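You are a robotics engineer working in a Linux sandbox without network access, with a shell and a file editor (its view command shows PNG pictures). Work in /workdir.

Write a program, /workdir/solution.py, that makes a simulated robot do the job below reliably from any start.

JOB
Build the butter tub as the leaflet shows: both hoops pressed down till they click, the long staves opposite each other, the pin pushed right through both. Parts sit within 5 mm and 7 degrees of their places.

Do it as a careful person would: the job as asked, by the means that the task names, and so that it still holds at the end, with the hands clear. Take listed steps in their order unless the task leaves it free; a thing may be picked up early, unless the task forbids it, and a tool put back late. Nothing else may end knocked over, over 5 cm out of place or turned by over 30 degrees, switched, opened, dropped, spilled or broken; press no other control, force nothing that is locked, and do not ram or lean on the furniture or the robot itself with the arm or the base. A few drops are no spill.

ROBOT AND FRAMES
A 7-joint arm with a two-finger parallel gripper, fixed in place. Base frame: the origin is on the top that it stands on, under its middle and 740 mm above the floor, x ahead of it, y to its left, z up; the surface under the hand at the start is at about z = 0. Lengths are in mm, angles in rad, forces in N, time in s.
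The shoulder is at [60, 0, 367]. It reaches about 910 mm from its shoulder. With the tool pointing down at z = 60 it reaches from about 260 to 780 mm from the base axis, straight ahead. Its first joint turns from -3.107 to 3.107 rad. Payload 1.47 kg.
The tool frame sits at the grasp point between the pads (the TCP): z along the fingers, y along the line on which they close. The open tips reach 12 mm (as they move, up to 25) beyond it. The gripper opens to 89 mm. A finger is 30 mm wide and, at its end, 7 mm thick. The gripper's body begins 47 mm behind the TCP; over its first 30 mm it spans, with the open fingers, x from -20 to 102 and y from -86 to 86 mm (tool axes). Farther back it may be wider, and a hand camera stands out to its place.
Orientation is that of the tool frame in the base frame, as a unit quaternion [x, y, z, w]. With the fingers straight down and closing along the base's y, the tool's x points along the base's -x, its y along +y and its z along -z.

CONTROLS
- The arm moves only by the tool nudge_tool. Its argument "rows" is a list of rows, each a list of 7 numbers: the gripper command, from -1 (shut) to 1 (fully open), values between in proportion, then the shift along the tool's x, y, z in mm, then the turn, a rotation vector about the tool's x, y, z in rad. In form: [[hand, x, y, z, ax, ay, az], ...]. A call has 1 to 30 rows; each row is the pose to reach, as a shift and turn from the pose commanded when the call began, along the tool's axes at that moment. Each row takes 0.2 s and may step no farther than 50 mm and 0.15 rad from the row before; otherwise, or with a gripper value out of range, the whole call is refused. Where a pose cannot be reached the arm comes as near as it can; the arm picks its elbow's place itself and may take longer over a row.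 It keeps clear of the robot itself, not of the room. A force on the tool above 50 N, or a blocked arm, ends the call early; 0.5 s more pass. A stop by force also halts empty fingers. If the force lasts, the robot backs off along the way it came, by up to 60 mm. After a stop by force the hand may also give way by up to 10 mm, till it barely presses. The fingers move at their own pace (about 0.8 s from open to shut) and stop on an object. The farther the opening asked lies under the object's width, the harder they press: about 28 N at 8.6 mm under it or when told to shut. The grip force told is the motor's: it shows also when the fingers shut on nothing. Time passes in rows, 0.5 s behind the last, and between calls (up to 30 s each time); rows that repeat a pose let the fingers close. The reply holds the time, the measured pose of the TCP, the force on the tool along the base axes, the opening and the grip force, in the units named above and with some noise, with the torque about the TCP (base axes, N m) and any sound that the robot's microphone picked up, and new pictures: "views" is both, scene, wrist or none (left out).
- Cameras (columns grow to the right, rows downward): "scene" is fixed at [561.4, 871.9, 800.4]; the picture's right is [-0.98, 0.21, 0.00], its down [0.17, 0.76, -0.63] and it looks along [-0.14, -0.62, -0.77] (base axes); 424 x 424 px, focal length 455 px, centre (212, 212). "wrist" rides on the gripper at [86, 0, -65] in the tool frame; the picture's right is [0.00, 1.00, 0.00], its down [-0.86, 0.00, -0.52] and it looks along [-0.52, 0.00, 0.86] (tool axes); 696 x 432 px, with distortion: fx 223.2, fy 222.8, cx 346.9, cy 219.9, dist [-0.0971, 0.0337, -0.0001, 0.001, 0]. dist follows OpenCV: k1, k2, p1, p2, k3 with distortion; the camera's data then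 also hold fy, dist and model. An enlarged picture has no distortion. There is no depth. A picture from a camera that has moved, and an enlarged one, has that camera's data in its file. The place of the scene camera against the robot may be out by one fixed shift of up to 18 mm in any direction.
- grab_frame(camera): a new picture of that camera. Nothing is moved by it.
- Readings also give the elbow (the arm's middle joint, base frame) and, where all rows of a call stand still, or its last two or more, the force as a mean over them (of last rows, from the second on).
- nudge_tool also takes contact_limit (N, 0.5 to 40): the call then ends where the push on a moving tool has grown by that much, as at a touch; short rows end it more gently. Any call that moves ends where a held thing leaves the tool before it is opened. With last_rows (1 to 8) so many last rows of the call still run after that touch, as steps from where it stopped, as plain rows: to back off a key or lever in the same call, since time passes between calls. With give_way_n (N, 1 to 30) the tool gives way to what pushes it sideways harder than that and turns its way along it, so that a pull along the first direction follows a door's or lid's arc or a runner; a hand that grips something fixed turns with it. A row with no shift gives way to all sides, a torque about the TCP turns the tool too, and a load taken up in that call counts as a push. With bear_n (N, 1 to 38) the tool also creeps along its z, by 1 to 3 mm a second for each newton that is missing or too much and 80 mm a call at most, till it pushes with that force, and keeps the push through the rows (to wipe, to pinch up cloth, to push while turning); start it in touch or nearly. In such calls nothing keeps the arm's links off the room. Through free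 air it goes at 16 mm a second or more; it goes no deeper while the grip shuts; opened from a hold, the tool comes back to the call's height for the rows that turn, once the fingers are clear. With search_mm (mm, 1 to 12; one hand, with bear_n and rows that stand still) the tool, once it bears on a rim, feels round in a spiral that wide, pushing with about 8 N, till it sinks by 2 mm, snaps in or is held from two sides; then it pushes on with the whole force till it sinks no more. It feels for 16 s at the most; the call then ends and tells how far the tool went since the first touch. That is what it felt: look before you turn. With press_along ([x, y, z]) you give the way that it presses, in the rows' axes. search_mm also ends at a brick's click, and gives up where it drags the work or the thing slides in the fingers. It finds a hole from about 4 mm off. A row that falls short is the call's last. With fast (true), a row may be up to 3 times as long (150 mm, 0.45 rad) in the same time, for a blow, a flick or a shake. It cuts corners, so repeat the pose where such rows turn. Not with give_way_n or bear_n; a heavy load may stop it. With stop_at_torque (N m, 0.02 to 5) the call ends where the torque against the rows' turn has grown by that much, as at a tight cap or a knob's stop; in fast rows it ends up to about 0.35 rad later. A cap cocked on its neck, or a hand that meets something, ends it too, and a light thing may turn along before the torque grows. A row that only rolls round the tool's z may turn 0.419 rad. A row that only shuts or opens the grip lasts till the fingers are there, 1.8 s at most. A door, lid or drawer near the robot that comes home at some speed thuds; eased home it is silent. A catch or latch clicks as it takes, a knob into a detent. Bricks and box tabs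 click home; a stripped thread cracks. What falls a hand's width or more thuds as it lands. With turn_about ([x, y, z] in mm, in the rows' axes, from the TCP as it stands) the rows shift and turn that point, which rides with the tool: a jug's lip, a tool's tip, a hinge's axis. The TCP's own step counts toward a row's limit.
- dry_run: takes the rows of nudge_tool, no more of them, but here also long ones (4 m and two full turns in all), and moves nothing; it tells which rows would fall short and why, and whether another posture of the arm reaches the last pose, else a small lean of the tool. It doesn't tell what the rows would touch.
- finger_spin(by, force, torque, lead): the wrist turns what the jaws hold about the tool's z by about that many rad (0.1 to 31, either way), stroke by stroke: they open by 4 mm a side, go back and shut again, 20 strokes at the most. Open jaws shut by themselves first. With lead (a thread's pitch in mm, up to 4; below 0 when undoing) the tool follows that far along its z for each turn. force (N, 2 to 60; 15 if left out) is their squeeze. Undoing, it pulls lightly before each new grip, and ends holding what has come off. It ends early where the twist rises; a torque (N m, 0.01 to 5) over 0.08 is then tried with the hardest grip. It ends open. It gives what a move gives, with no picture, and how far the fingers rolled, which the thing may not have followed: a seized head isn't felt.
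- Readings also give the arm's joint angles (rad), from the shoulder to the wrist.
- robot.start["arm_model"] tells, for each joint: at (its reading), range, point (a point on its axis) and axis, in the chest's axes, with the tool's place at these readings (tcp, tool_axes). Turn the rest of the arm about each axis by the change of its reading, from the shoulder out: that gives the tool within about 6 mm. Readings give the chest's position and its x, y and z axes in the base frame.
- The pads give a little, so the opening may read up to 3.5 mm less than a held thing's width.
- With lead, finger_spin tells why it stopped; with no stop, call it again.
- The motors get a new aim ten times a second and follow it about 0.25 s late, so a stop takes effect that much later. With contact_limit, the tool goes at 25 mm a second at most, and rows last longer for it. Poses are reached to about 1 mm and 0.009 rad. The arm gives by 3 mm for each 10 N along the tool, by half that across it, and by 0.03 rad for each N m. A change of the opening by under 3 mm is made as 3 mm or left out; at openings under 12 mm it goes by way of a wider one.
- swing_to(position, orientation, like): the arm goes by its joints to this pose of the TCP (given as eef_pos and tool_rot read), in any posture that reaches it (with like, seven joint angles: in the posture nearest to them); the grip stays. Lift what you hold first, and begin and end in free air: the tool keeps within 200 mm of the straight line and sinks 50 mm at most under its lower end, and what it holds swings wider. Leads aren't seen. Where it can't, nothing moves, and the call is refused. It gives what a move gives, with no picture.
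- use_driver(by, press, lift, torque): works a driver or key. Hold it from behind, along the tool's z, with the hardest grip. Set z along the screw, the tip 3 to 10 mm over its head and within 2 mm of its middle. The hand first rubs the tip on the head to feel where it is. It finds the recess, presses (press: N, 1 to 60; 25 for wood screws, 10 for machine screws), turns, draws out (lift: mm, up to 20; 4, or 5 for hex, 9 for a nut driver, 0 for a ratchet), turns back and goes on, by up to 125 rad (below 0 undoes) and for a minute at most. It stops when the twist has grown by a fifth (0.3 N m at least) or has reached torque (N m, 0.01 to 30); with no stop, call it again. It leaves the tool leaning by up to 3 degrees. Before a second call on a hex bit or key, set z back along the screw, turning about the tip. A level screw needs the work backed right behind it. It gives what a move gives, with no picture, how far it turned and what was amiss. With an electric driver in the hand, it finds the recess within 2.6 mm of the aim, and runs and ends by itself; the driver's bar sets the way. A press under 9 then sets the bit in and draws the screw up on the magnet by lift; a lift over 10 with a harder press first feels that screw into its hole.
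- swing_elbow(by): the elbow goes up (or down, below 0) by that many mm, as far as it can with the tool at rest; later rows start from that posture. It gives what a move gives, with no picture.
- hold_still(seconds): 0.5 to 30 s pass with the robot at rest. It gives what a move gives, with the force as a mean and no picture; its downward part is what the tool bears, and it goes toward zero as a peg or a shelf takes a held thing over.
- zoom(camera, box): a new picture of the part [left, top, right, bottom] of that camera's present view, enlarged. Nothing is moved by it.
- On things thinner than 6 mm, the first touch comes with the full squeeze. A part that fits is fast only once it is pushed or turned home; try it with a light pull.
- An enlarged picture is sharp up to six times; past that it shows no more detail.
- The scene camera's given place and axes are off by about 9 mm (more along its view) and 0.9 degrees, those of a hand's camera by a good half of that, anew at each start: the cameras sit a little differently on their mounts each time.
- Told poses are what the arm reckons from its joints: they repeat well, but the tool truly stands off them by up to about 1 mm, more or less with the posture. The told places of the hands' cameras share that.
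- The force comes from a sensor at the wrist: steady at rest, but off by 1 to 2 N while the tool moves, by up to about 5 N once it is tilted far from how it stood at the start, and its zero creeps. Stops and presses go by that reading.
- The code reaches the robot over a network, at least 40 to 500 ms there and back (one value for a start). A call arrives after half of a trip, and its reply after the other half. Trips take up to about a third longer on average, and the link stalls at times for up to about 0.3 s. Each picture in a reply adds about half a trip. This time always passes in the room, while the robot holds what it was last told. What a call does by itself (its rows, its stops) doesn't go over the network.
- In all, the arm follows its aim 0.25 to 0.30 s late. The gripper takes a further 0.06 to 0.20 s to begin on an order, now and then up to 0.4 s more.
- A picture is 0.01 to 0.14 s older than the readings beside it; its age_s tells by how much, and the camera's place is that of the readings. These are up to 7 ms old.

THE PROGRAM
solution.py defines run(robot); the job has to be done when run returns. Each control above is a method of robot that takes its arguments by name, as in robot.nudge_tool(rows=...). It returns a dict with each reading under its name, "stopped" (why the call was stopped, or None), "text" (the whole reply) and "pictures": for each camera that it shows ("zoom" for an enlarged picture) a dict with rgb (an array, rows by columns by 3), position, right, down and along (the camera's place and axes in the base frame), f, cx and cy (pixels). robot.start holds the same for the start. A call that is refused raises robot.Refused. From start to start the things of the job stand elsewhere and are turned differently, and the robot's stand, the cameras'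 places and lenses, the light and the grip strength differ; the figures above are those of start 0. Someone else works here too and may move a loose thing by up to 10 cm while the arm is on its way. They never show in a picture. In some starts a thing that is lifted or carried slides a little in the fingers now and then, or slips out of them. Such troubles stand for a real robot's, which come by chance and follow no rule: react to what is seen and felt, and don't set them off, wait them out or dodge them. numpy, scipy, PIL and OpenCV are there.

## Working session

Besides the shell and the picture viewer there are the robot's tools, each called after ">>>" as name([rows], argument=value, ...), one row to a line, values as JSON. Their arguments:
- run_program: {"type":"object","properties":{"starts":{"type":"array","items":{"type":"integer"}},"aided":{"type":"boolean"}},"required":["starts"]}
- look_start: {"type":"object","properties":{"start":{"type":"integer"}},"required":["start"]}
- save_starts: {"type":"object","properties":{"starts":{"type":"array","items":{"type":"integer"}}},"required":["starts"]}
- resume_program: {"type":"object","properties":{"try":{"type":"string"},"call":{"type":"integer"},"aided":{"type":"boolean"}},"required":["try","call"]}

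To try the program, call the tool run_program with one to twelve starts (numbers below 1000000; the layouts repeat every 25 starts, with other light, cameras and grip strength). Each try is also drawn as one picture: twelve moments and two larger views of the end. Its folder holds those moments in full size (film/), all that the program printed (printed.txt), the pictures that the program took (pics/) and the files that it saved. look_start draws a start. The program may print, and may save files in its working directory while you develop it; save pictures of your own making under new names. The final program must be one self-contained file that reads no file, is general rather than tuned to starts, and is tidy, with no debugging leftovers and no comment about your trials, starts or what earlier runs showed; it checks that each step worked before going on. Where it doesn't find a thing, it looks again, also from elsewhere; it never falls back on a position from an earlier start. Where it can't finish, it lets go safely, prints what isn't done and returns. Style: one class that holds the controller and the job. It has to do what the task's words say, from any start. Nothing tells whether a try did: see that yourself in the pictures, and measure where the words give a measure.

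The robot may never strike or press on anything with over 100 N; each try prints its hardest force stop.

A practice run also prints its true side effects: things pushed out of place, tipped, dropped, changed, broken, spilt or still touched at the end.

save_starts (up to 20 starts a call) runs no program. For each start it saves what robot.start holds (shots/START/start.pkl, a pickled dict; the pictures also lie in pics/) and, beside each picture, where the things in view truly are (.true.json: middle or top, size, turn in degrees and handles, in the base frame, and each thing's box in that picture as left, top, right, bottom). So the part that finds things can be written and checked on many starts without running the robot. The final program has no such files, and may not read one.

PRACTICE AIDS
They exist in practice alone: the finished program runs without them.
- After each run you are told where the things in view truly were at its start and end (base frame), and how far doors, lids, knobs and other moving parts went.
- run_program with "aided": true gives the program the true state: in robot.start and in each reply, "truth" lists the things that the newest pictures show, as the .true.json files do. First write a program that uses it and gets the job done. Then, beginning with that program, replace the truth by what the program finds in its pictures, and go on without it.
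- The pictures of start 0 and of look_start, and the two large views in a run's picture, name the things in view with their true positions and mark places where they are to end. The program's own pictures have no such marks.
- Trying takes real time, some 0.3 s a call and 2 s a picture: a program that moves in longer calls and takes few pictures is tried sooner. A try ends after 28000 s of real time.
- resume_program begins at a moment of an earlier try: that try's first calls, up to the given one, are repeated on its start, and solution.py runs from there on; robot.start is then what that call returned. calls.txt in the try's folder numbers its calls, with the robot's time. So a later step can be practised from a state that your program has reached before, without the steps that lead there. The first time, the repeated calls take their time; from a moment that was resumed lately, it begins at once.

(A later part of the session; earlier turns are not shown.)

```bash
cd /workdir; ls; ls dev; cat dev/base.py; cat solution.py
```

```text
dev
pics
runs
shots
solution.py
start0
D10.npy
__pycache__
a.png
b.png
base.py
c.png
d.png
hand.py
k1.py
kin.py
lay.py
leaf.py
m1.py
m2.py
m3.py
m4.py
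mount.py
set10.pkl
set10b.pkl
sheet.py
sheet0.png
sheet1.png
tab.py
vis.py
import numpy as np, pickle
from scipy.spatial.transform import Rotation as Ro
np.set_printoptions(precision=3,suppress=True,linewidth=170)
def down(yaw):
    c,s=np.cos(yaw),np.sin(yaw)
    return np.array([[c,s,0],[s,-c,0],[0,0,-1.]])
class B:
    def __init__(s,robot):
        s.r=robot; s.last=robot.start; s.p,s.R=s.pose(); s.g=1.; s.shots=[]
    def pose(s):
        return np.array(s.last['eef_pos'],float),Ro.from_quat(s.last['tool_rot']).as_matrix()
    def rows(s,p,R,step=45,n=None):
        d=s.R.T@(np.array(p)-s.p); w=Ro.from_matrix(s.R.T@R).as_rotvec()
        n=n or int(max(1,np.ceil(np.linalg.norm(d)/step),np.ceil(np.linalg.norm(w)/.14)))
        return [[s.g,*map(float,d*k/n),*map(float,w*k/n)] for k in range(1,n+1)]
    def go(s,p,R=None,step=45,hold=1,**kw):
        R=s.R if R is None else R
        rows=s.rows(p,R,step); rows+= [rows[-1]]*min(hold,30-len(rows))
        s.last=s.r.nudge_tool(rows=rows,**kw)
        s.p,s.R=np.array(p,float),R
        a,b=s.pose()
        print('go',s.p,'err',a-s.p,Ro.from_matrix(b@R.T).as_rotvec(),'F',s.last['wrist_force'],'q',s.last['joint angles'],s.last['stopped'],s.last['clock'])
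        if s.last['stopped']: print(s.last['text']); s.p,s.R=a,b
        return s.last
    def swing(s,p,R,like=None):
        kw={} if like is None else dict(like=list(map(float,like)))
        s.last=s.r.swing_to(position=list(map(float,p)),orientation=list(map(float,Ro.from_matrix(R).as_quat())),**kw)
        s.p,s.R=np.array(p,float),R
        a,b=s.pose()
        print('swing',s.p,'err',a-s.p,Ro.from_matrix(b@R.T).as_rotvec(),'q',s.last['joint angles'],s.last['stopped'],s.last['clock'])
    def grip(s,g):
        s.g=g; s.last=s.r.nudge_tool(rows=[[g,0,0,0,0,0,0]]*2); print('grip',g,s.last['opening'],s.last['grip_force'],s.last['wrist_force'])
    def grab(s,cam='wrist'):
        r=s.r.grab_frame(camera=cam); s.pic=r['pictures'][cam]; return r
    def zoom(s,box,cam='wrist'):
        r=s.r.zoom(camera=cam,box=[float(b) for b in box]); return r
def proj(c,P):
    C=np.c_[c['right'],c['down'],c['along']]; q=(np.asarray(P,float)-c['position'])@C
    x,y=q[...,0]/q[...,2],q[...,1]/q[...,2]
    if 'dist' in c:
        k1,k2,p1,p2,k3=c['dist']; r2=x*x+y*y; f=1+k1*r2+k2*r2*r2
        x,y=x*f+2*p1*x*y+p2*(r2+2*x*x),y*f+p1*(r2+2*y*y)+2*p2*x*y
    return np.stack([c['f']*x+c['cx'],c.get('fy',c['f'])*y+c['cy']],-1)
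def wrap(a): return (a+np.pi)%(2*np.pi)-np.pi
def like(p,R):
    phi=np.arctan2(p[1],p[0]-60); psi=np.arctan2(R[1,0],R[0,0])
    return [phi,0,0,2.0,0,1.1,float(np.clip(wrap(phi-psi),-3,3))]
CAMP=np.array([86,0,-65.5]); CAMA=np.array([-.517,0,.856])
def aim(P,az,lean,dist):
    """tool pose whose camera looks at P from azimuth az, lean from vertical"""
    R=down(az)@Ro.from_rotvec([0,-(lean-np.arcsin(.517)),0]).as_matrix()
    return np.asarray(P,float)-R@(CAMP+CAMA*dist),R
def shot(b,P,half,tag):
    u=proj(cam_of(b),P); f=223.2*half/np.linalg.norm(np.asarray(P)-cam_of(b)['position'])
    r=b.zoom([u[0]-f*1.61,u[1]-f,u[0]+f*1.61,u[1]+f]); b.shots.append(dict(tag=tag,pic=r['pictures']['zoom'],p=b.last['eef_pos'],q=b.last['tool_rot'],j=b.last['joint angles'],o=b.last['opening']))
def cam_of(b):
    p,R=b.pose()
    return dict(position=p+R@CAMP,right=R[:,1],down=R@[-.856,0,-.517],along=R@CAMA,f=223.2,cx=346.9,cy=219.9,dist=[-0.0971, 0.0337, -0.0001, 0.001, 0])
def Rz(a): return Ro.from_rotvec([0,0,a]).as_matrix()
def heading(R):
    v=R[:2,0]+np.array([-R[1,1],R[0,1]]); return np.arctan2(v[1],v[0])
def travel(s,p,R,**kw):
    p=np.array(p,float); ax=np.array([60,0,0.])
    a,b=s.p-ax,p-ax; f0=np.arctan2(a[1],a[0]); df=np.arctan2(b[1],b[0])-f0
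    r0,r1=np.hypot(*a[:2]),np.hypot(*b[:2]); q7=s.last['joint angles'][6]
    dy=q7+df-wrap(q7+df-(heading(R)-heading(s.R)))
    res=Ro.from_matrix(s.R.T@Rz(-dy)@R).as_rotvec()
    n=int(max(1,np.ceil(np.linalg.norm([r1-r0,df*max(r0,r1),b[2]-a[2]])/45),np.ceil((abs(dy)+np.linalg.norm(res))/.14)))
    R0=s.R; poses=[]
    for t in np.arange(1,n+1)/n:
        r=r0+t*(r1-r0); f=f0+t*df
        poses.append((ax+[r*np.cos(f),r*np.sin(f),a[2]+t*(b[2]-a[2])],Rz(t*dy)@R0@Ro.from_rotvec(res*t).as_matrix()))
    for i in range(0,n,21):
        ch=poses[i:i+21]
        s.last=s.r.nudge_tool(rows=[[s.g,*map(float,s.R.T@(P-s.p)),*map(float,Ro.from_matrix(s.R.T@Q).as_rotvec())] for P,Q in ch],**kw)
        s.p,s.R=ch[-1]
    a,b=s.pose()
    print('tr',s.p,'err',a-s.p,Ro.from_matrix(b@R.T).as_rotvec(),'q',s.last['joint angles'],s.last['elbow'],s.last['stopped'],s.last['clock'])
    if s.last['stopped'] or np.linalg.norm(a-s.p)>3: print(s.last['text']); s.p,s.R=a,b
B.travel=travel
SKIP=('clock','eef_pos','tool_rot','joint angles','elbow','chest position','chest axes',"joints allow a turn about the tool's z of",'wrist_force','grip_force')
def say(b): print('     ',b.last['eef_pos'],'|'.join(l for l in b.last['text'].split('\n') if l.split(':')[0] not in SKIP))
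def tr(b,n):
    r=b.grab('scene'); print("     ",[(t["name"],t["centre"],t['tilt'],t['yaw'],t['foot_top_z']) for t in r['truth'] if n in t['name']])
import builtins
def quiet(f):
    def g(*a,**k):
        p=builtins.print; builtins.print=lambda *a,**k:None
        try: return f(*a,**k)
        finally: builtins.print=p
    return g
B.qgo=quiet(B.go); B.qtravel=quiet(B.travel); B.qgrip=quiet(B.grip)
KNOWN=SKIP+('stops so far','mean force','moment','opening')
_P=print
class Log:
    def __init__(s,r): s.r=r; s.start=r.start; s.Refused=r.Refused
    def __getattr__(s,n):
        f=getattr(s.r,n)
        def g(**k):
            o=f(**k); x=[l for l in o['text'].split('\n') if l.split(':')[0] not in KNOWN and l.strip()]
            if x and n not in('grab_frame','zoom') or any('sound' in l or 'click' in l for l in x): _P("  !!",n,x)
            return o
        return g
def u(a): return np.array([np.cos(a),np.sin(a),0])
Z=np.array([0,0,1.])
def chord(b,c,A,off,ztip,Ps,H=0,tilt=.04,up=40):
    e=u(A); R=down(A+np.pi if abs(wrap(np.arctan2(c[1],c[0]-60)-A-np.pi))<2.4 else A)
    R=Ro.from_rotvec(-np.cross(Z,e)*tilt).as_matrix()@R
    p=c+e*off+Z*(ztip+12)
    b.qtravel(p+Z*up,R); b.qgo(p+Z*4); a=b.pose()[0]; d=p+Z*4-a; d[2]=0; p=p+d; b.qgo(p+Z*2,hold=2)
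    F0=np.array(b.last['mean force']); M0=np.array(b.last['moment']); o=[]; F=np.zeros(3); s=False
    for P in Ps:
        T=Z*P+e*H*P/Ps[-1]; dz=(T-F)[2]/2.6; p=p-(T-F)*[.33,.33,0]-Z*dz-u(np.arctan2(c[1],c[0]-60))*dz*.3
        b.qgo(p,hold=3,step=3); F=np.array(b.last['mean force'])-F0; M=np.array(b.last['moment'])-M0; a=b.pose()[0]
        o.append('z%.1f P%.0f H%.0f T%.0f x%.0f|'%(a[2],F[2],F@e,F@np.cross(Z,e),(a-c)@e-M@np.cross(Z,e)*1000/max(F[2],1)))
        if 'snap' in b.last['text'] or b.last['stopped']: s=True; break
    print(round(np.degrees(A)),*o); tr(b,'hoop')
    b.qgo(b.pose()[0]+Z*3); b.qgo(b.pose()[0]+Z*up); return s
import sys; sys.path.insert(0,'/workdir/dev')
from base import *
def run(robot):
    b=B(Log(robot)); c=np.array([270.3,230.3,0.])
    a=np.radians(-77); R=down(a); e=u(a); p=np.array([405,-37,0.])-11.5*e
    b.qgo(c+[70,0,130]); b.qgrip(-.4)
    b.qtravel(p+[0,0,130],R); b.qgo(p+[0,0,60]); b.qgo(p+[0,0,40],step=10); b.qgrip(-1)
    b.qgo(p+[0,0,130]); R=down(np.radians(5)); e=u(np.radians(95)); rad=u(np.arctan2(230,210))
    b.qtravel(c+[0,0,130],R)
    for off in (42,40,38,36,34):
        q=c+e*off-10*R[:,0]; b.qgo(q+Z*66); b.qgo(q+Z*63); b.qgrip(-.7); q=q+10*R[:,0]; b.qgo(q+Z*85); b.qgrip(-1); b.qgo(q+Z*75); o=[]
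        z=68
        while z>50:
            b.qgo(q+Z*z-rad*.3*(73-z),hold=2); F=np.array(b.last['mean force']); o.append('%.1f:%.1f'%(b.last['eef_pos'][2],F[2])); z-=1
            if F[2]>42 or 'snap' in b.last['text']: break
        print(off,*o); s='snap' in b.last['text']; tr(b,'wide'); tr(b,'locking'); tr(b,'bottom'); b.qgo(b.pose()[0]+Z*12)
        if s: break
        t=[t for t in b.grab('scene')['truth'] if 'locking' in t['name']][0]; q=np.array(t['centre'])*[1,1,0]-11.5*R[:,0]
        b.qgrip(-.5); b.qgo(q+Z*63); b.qgrip(-1); b.qgo(q+Z*70)
```

```bash
cd /workdir; cat dev/kin.py; cat dev/vis.py; cat dev/tab.py; cat dev/sheet.py
```

```text
import numpy as np,pickle
from scipy.spatial.transform import Rotation as Ro
class Arm:
    def __init__(s,start):
        m=start['arm_model']; s.at=np.array(m['at']); s.rng=np.array(m['range']); o=np.array(start['chest position'])
        s.pt=np.array(m['point'])+o; s.ax=np.array(m['axis']); s.ax/=np.linalg.norm(s.ax,axis=1)[:,None]; s.tcp=np.array(m['tcp'])+o; s.R=Ro.from_matrix(np.array(m['tool_axes']).T).as_matrix()
    def fk(s,q):
        M=np.eye(3); t=np.zeros(3); P=[];A=[]
        Rs=Ro.from_rotvec(s.ax*(np.asarray(q)-s.at)[:,None]).as_matrix()
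        for i in range(7):
            P.append(M@s.pt[i]+t); A.append(M@s.ax[i]); t=t+M@(s.pt[i]-Rs[i]@s.pt[i]); M=M@Rs[i]
        return M@s.tcp+t,M@s.R,np.array(P),np.array(A)
    def ik(s,p,R,q,fix=None):
        q=np.array(q,float); fr=[i for i in range(7) if i!=fix]
        for _ in range(100):
            a,b,P,A=s.fk(q); e=np.r_[(p-a)/300,Ro.from_matrix(R@b.T).as_rotvec()]
            if np.abs(e).max()<1e-4: return q
            J=np.r_[np.cross(A,a-P).T/300,A.T][:,fr]
            d=J.T@np.linalg.solve(J@J.T+1e-3*np.eye(6),e); q[fr]+=d*min(1,.3/abs(d).max())
        return None
import numpy as np, cv2
from scipy.spatial.transform import Rotation as Ro
from scipy.optimize import least_squares
np.set_printoptions(precision=3,suppress=True,linewidth=170)
def cam(c,D):
    C=np.c_[c['right'],c['down'],c['along']]
    U,_,V=np.linalg.svd(C); C=U@V
    return np.asarray(c['position'])+C@D[:3], C@Ro.from_rotvec(np.asarray(D[3:6])/1000).as_matrix()
def pj(c,D,P):
    o,C=cam(c,D); q=(P-o)@C; x,y=q[...,0]/q[...,2],q[...,1]/q[...,2]
    if 'dist' in c:
        k1,k2,p1,p2,k3=c['dist']; r2=x*x+y*y; f=1+k1*r2+k2*r2*r2
        x,y=x*f+2*p1*x*y+p2*(r2+2*x*x),y*f+p1*(r2+2*y*y)+2*p2*x*y
    return np.stack([c['f']*x+c['cx'],c.get('fy',c['f'])*y+c['cy']],-1)-.5
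def back(c,D,u,z):
    o,C=cam(c,D); u=np.asarray(u,float)+.5
    d=np.stack([(u[...,0]-c['cx'])/c['f'],(u[...,1]-c['cy'])/c['f'],np.ones(u.shape[:-1])],-1)@C.T
    return o+d*((z-o[2])/d[...,2])[...,None]
def circ(c,r,z,n=90,a0=0,a1=2*np.pi):
    a=a0+(np.arange(n)+.5)/n*(a1-a0)
    return np.c_[c[0]+r*np.cos(a),c[1]+r*np.sin(a),np.full(n,z)],np.c_[-np.sin(a),np.cos(a),np.zeros(n)]
def seg(A,B,n=12):
    A,B=np.asarray(A,float),np.asarray(B,float); t=(np.arange(n)+.5)[:,None]/n
    return A+t*(B-A),np.tile((B-A)/np.linalg.norm(B-A),(n,1))
def hits(img,u,t,reach):
    n=np.c_[-t[:,1],t[:,0]]; s=np.arange(-reach-1,reach+1.01,.5)
    pr=0
    for k in(-2,-1,0,1,2):
        m=(u+k*t)[:,None,:]+s[None,:,None]*n[:,None,:]
        pr=pr+cv2.remap(img,m[...,0].astype('f4'),m[...,1].astype('f4'),cv2.INTER_LINEAR,borderMode=cv2.BORDER_REPLICATE)/5
    g=np.linalg.norm(pr[:,2:]-pr[:,:-2],axis=2); s=s[1:-1]
    k=np.argmax((g*np.exp(-.5*(s/reach)**2))[:,1:-1],1)+1; i=np.arange(len(u))
    a,b,c=g[i,k-1],g[i,k],g[i,k+1]; den=a-2*b+c
    off=s[k]+.5*np.clip(.5*(a-c)/np.where(den<0,den,-1),-1,1)
    H,W=img.shape[:2]
    ok=(b>=a)&(b>=c)&(b>2.5)&(u[:,0]>3)&(u[:,0]<W-4)&(u[:,1]>3)&(u[:,1]<H-4)
    return u+off[:,None]*n,n,ok
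def fit(pics,model,x0,free,getD,reaches=(12,8,5,3,2,2),show=None):
    """model(x,eye)-> P,T,vis"""
    x=np.array(x0,float); imgs=[cv2.GaussianBlur(p['rgb'].astype('f4'),(0,0),.8) for p in pics]
    for reach in reaches:
        obs=[]
        for p,im in zip(pics,imgs):
            D=getD(x); eye=cam(p,D)[0]; P,T,v=model(x,eye); u=pj(p,D,P); t=pj(p,D,P+T*.1)-u; t/=np.linalg.norm(t,axis=1)[:,None]
            h,n,ok=hits(im,u,t,reach); obs.append((eye,h,n,ok&v))
        def res(y):
            z=x.copy(); z[free]=y
            return np.concatenate([((pj(p,getD(z),model(z,e)[0])-h)*n).sum(1)[ok] for p,(e,h,n,ok) in zip(pics,obs)])
        r=least_squares(res,x[free],loss='cauchy',f_scale=max(.5,reach/5),diff_step=None); x[free]=r.x
    print('n',len(r.fun),'med',np.median(abs(r.fun)))
    if show:
        out=[]
        for p,(e,h,n,ok) in zip(pics,obs):
            im=cv2.resize(p['rgb'][:,:,::-1],None,fx=1.2,fy=1.2,interpolation=cv2.INTER_CUBIC); P,T,v=model(x,e); u=pj(p,getD(x),P)
            for a,o,w in zip(u,ok,v):
                if w: cv2.circle(im,tuple(np.int32(((a+.5)*1.2-.5)*16)),14,(0,255,0) if o else (0,0,255),-1,cv2.LINE_AA,4)
            out.append(cv2.resize(im,(835,520)))
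        out+=[out[0]*0]*(len(out)%2)
        cv2.imwrite(show,np.vstack([np.hstack(out[i:i+2]) for i in range(0,len(out),2)]))
    return x
import json,pickle,numpy as np
for s in range(25):
    T={}
    for c in('scene','wrist'):
        for x in json.load(open(f'shots/{s}/pics/000_{c}.true.json'))['things']:
            T[x['name']]=x
    if 'tub bottom' not in T: print(s,'no bottom'); continue
    b=T['tub bottom']; a=np.radians(b['yaw']); M=np.array([[np.cos(a),np.sin(a)],[-np.sin(a),np.cos(a)]])
    f=lambda p:np.round(M@(np.array(p[:2])-b['centre'][:2])).astype(int).tolist()
    print(s,'ax',f([60,0]),b['yaw'],' '.join(f"{n.split()[-1] if 'hoop' not in n else n[0]}{f(T[n]['centre'])}{(T[n]['yaw']-b['yaw']+180)%360-180:.0f}/{np.hypot(T[n]['centre'][0]-60,T[n]['centre'][1]):.0f}" for n in('stave stand','tub lid','wide hoop','narrow hoop','locking pin','tub leaflet') if n in T))
import sys,cv2,numpy as np
out=sys.argv[1]; cols=int(sys.argv[2]); sc=float(sys.argv[3]); fs=sys.argv[4:]
ims=[cv2.imread(f) for f in fs]
ims=[cv2.resize(i,None,fx=sc,fy=sc,interpolation=cv2.INTER_CUBIC if sc>1 else cv2.INTER_AREA) for i in ims]
h=max(i.shape[0] for i in ims); w=max(i.shape[1] for i in ims)
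rows=(len(ims)+cols-1)//cols
S=np.zeros((rows*h,cols*w,3),np.uint8)
for k,i in enumerate(ims):
    cv2.putText(i,fs[k].split('/')[-1][:-4],(3,12),0,0.45,(0,255,255),1)
    S[k//cols*h:k//cols*h+i.shape[0],k%cols*w:k%cols*w+i.shape[1]]=i
cv2.imwrite(out,S)
```

View /workdir/start0/pics/000_scene.png

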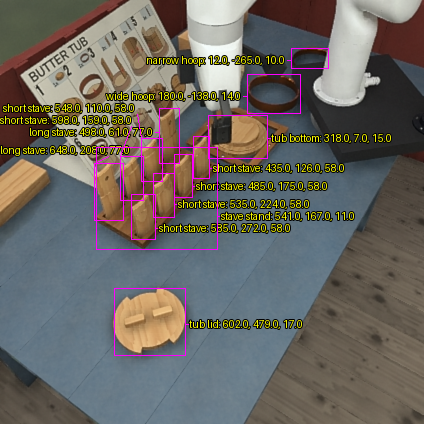

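View /workdir/start0/pics/000_wrist.png

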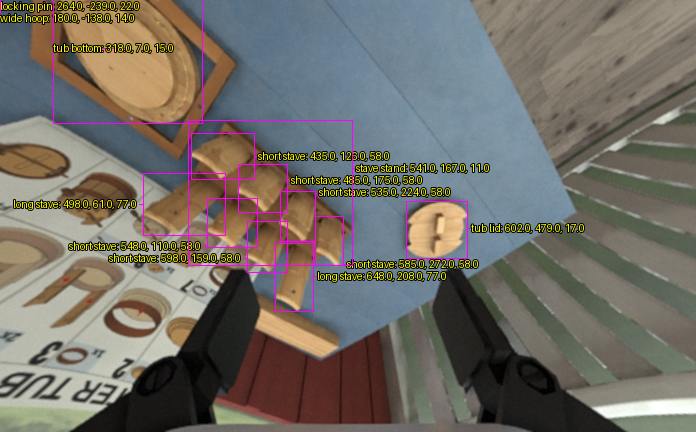

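```bash
cd /workdir; ls runs; ls runs/023_start1 runs/023_start1/pics; tail -30 runs/023_start1/printed.txt; python dev/tab.py; cat shots/1/pics/000_scene.true.json | head -c 2500
```

```text
002_start1
004_start16
005_start0
006_start21
007_start10
008_start10
009_start10
010_start10
011_start1
012_start1
013_start1
014_start1
015_start1
016_start1
017_start1
018_start1
019_start1
020_start1
021_start1
022_start1
023_start1
024_start1
025_start1
026_start1
027_start1
028_start1
029_start1
030_start1
031_start1
runs/023_start1:
calls.txt
film
film.png
pics
printed.txt
solution.py

runs/023_start1/pics:
204_scene.json
204_scene.png
211_scene.json
211_scene.png
213_scene.json
213_scene.png
215_wrist.json
215_wrist.png
217_scene.json
217_scene.png
218_wrist.json
218_wrist.png
221_scene.json
221_scene.png
226_wrist.json
226_wrist.png
227_zoom.json
227_zoom.png
228_zoom.json
228_zoom.png
229_zoom.json
229_zoom.png
      [258.3, -176.6, 34.8] mean force: [0.2, -0.36, 0.5]|moment: [0.11, -0.02, 0.0]|opening: 6.1
      [('narrow hoop', [204.0, -139.0, 189.0], 1, -61.0, [178.0, 200.0])]
      [('narrow hoop', [271.0, 230.0, 189.0], 1, -26.0, [179.0, 200.0])]
      [337.6, 229.9, 141.2] moment: [0.05, -0.01, 0.01]|opening: 6.1
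      [('narrow hoop', [271.0, 230.0, 115.0], 1, -27.0, [104.0, 126.0])]
      [('narrow hoop', [270.0, 230.0, 105.0], 0, -26.0, [95.0, 114.0])]
0 ax [187, -177] -135.0 stand[-271, 45]-1/509 lid[-535, -133]-128/723 w[200, 5]1/183 n[409, -24]-37/269 pin[212, 136]20/314
1 ax [230, -210] -90.0 stand[-242, 89]4/559 lid[-471, -102]89/709 w[176, 2]5/219 n[369, -65]29/201 pin[267, 135]13/347
2 ax [238, -228] -135.0 stand[-275, 25]0/571 lid[-528, -79]97/779 w[206, 1]4/231 n[414, -54]22/247 pin[190, 204]9/435 leaflet[-135, 285]1/634
3 ax [88, -228] -135.0 lid[-571, 75]107/725 w[196, -13]-13/240 n[398, -78]10/344 pin[280, 115]0/393 leaflet[-126, 256]-9/529
4 ax [138, -177] -135.0 stand[-255, 7]15/434 lid[-530, -24]141/686 w[185, -8]-14/176 n[380, -81]-21/261 pin[315, 184]-176/403 leaflet[-115, 238]5/487
5 ax [88, -228] -135.0 lid[-518, 54]40/668 w[173, -21]-2/224 n[383, -105]-26/319 pin[201, 133]-5/378 leaflet[-149, 286]1/566
6 ax [188, -228] -135.0 stand[-276, -120]4/477 lid[-520, -4]-98/742 w[187, -27]22/201 n[411, -78]-22/268 pin[212, 124]13/353
7 ax [88, -228] -135.0 stand[-264, 106]-6/485 lid[-499, -88]-33/603 w[174, -10]0/234 n[386, -89]4/329 pin[204, 160]28/404 leaflet[-129, 309]2/579
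8 no bottom
9 ax [-170, -210] -90.0 lid[-556, -128]80/395 w[195, -70]-12/391 n[392, -53]3/584 pin[289, 215]-158/626
10 ax [-70, -210] -90.0 lid[-559, 15]158/538 w[190, -88]5/287 n[392, -79]-5/480 pin[187, 192]37/477 leaflet[-144, 278]-3/494
11 ax [170, -270] 180.0 stand[-277, -4]-2/520 lid[-461, -213]-81/634 w[190, -31]-25/240 n[407, -37]-14/332
12 ax [88, -228] -135.0 stand[-265, -107]16/373 lid[-431, 122]-71/625 n[394, -87]-5/337 pin[234, 118]5/375 leaflet[-1, 281]2/516
13 ax [130, -210] -90.0 stand[-255, 25]12/451 lid[-495, -120]99/631 w[176, -64]-9/153 n[398, -113]31/285 pin[220, 87]-9/310 leaflet[-106, 294]0/557
14 ax [137, -228] -135.0 lid[-554, -31]34/719 w[189, -25]18/209 n[385, -53]-14/303 pin[122, 119]-5/347 leaflet[-95, 299]1/576
15 ax [230, -210] -90.0 stand[-288, 80]-21/594 lid[-546, -15]-87/800 w[194, -47]-4/167 n[380, -9]-1/251 pin[260, 111]9/322 leaflet[-49, 312]1/592
16 ax [137, -228] -135.0 lid[-583, 88]-169/786 w[175, -10]7/221 n[363, 9]-4/327 pin[283, 218]-176/469 leaflet[-78, 302]-4/572
17 ax [188, -228] -135.0 lid[-516, 57]4/759 w[172, -9]-3/219 n[389, -42]-19/273 pin[321, 216]-173/464 leaflet[-72, 303]-3/591
18 ax [88, -228] -135.0 lid[-551, -30]-124/668 w[185, -1]5/246 n[380, -124]20/310 pin[234, 114]-1/372 leaflet[-13, 282]-9/520
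19 ax [-170, -210] -90.0 stand[-284, 31]10/267 w[180, -25]8/396 n[397, -111]-17/576 pin[262, 165]-176/572 leaflet[-125, 304]-3/516
20 ax [188, -228] -135.0 lid[-527, -21]-58/744 w[211, -53]-1/176 n[411, -46]21/287 pin[220, 100]-20/329 leaflet[-53, 281]1/563
21 ax [88, -228] -135.0 stand[-251, 69]-27/450 lid[-521, -107]29/621 w[182, -26]-15/222 pin[211, 153]20/400
22 no bottom
23 ax [-70, -210] -90.0 stand[-282, -52]23/264 lid[-579, -44]66/535 w[203, -99]-9/295 n[410, -80]-2/497 pin[261, 65]21/430 leaflet[-86, 287]7/497
24 no bottom
{"time_s": 0.0, "things": [{"name": "long stave", "centre": [397.0, 580.0, 77.0], "size": [51.0, 15.0, 138.0], "yaw": -86.0, "tilt": 0, "foot_top_z": [8.0, 146.0], "box": [91, 204, 115, 256]}, {"name": "short stave", "centre": [308.0, 573.0, 58.0], "size": [51.0, 15.0, 100.0], "yaw": -86.0, "tilt": 0, "foot_top_z": [8.0, 108.0], "box": [129, 230, 148, 272]}, {"name": "short stave", "centre": [312.0, 504.0, 58.0], "size": [51.0, 15.0, 100.0], "yaw": -86.0, "tilt": 0, "foot_top_z": [8.0, 108.0], "box": [146, 208, 164, 249]}, {"name": "short stave", "centre": [317.0, 434.0, 58.0], "size": [51.0, 15.0, 100.0], "yaw": -86.0, "tilt": 0, "foot_top_z": [8.0, 108.0], "box": [163, 186, 179, 226]}, {"name": "long stave", "centre": [411.0, 370.0, 77.0], "size": [51.0, 15.0, 138.0], "yaw": -86.0, "tilt": 0, "foot_top_z": [8.0, 146.0], "box": [144, 142, 162, 193]}, {"name": "short stave", "centre": [322.0, 364.0, 58.0], "size": [51.0, 15.0, 100.0], "yaw": -86.0, "tilt": 0, "foot_top_z": [8.0, 108.0], "box": [178, 166, 193, 206]}, {"name": "short stave", "centre": [402.0, 510.0, 58.0], "size": [51.0, 15.0, 100.0], "yaw": -86.0, "tilt": 0, "foot_top_z": [8.0, 108.0], "box": [112, 193, 132, 234]}, {"name": "short stave", "centre": [407.0, 440.0, 58.0], "size":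 [51.0, 15.0, 100.0], "yaw": -86.0, "tilt": 0, "foot_top_z": [8.0, 108.0], "box": [129, 173, 147, 213]}, {"name": "tub lid", "centre": [168.0, 701.0, 17.0], "size": [118.0, 132.0, 34.0], "yaw": -1.0, "tilt": 0, "foot_top_z": [0.0, 34.0], "box": [128, 308, 192, 369]}, {"name": "locking pin", "centre": [405.0, -37.0, 22.0], "size": [189.0, 18.0, 18.0], "yaw": -77.0, "tilt": 0, "foot_top_z": [13.0, 31.0]}, {"name": "wide hoop", "centre": [272.0, 54.0, 14.0], "size": [145.0, 145.0, 28.0], "yaw": -85.0, "tilt": 0, "foot_top_z": [0.0, 28.0], "box": [245, 108, 293, 152]}, {"name": "narrow hoop", "centre": [205.0, -139.0, 10.0], "size": [138.0, 138.0, 19.0], "yaw": -61.0, "tilt": 0, "foot_top_z": [0.0, 19.0], "box": [294, 81, 339, 119]}, {"name": "stave stand", "centre": [359.0, 472.0, 11.0], "size": [280.0, 130.0, 22.0], "yaw": -86.0, "tilt": 0, "foot_top_z": [0.0, 22.0], "box": [92, 174, 201, 281]}, {"name": "tub bottom", "centre": [270.0, 230.0, 15.0], "size": [152.0, 152.0, 30.0], "yaw": -90.0, "tilt": 0, "foot_top_z": [0.0, 30.0], "box": [204, 153, 263, 199]}]}
```

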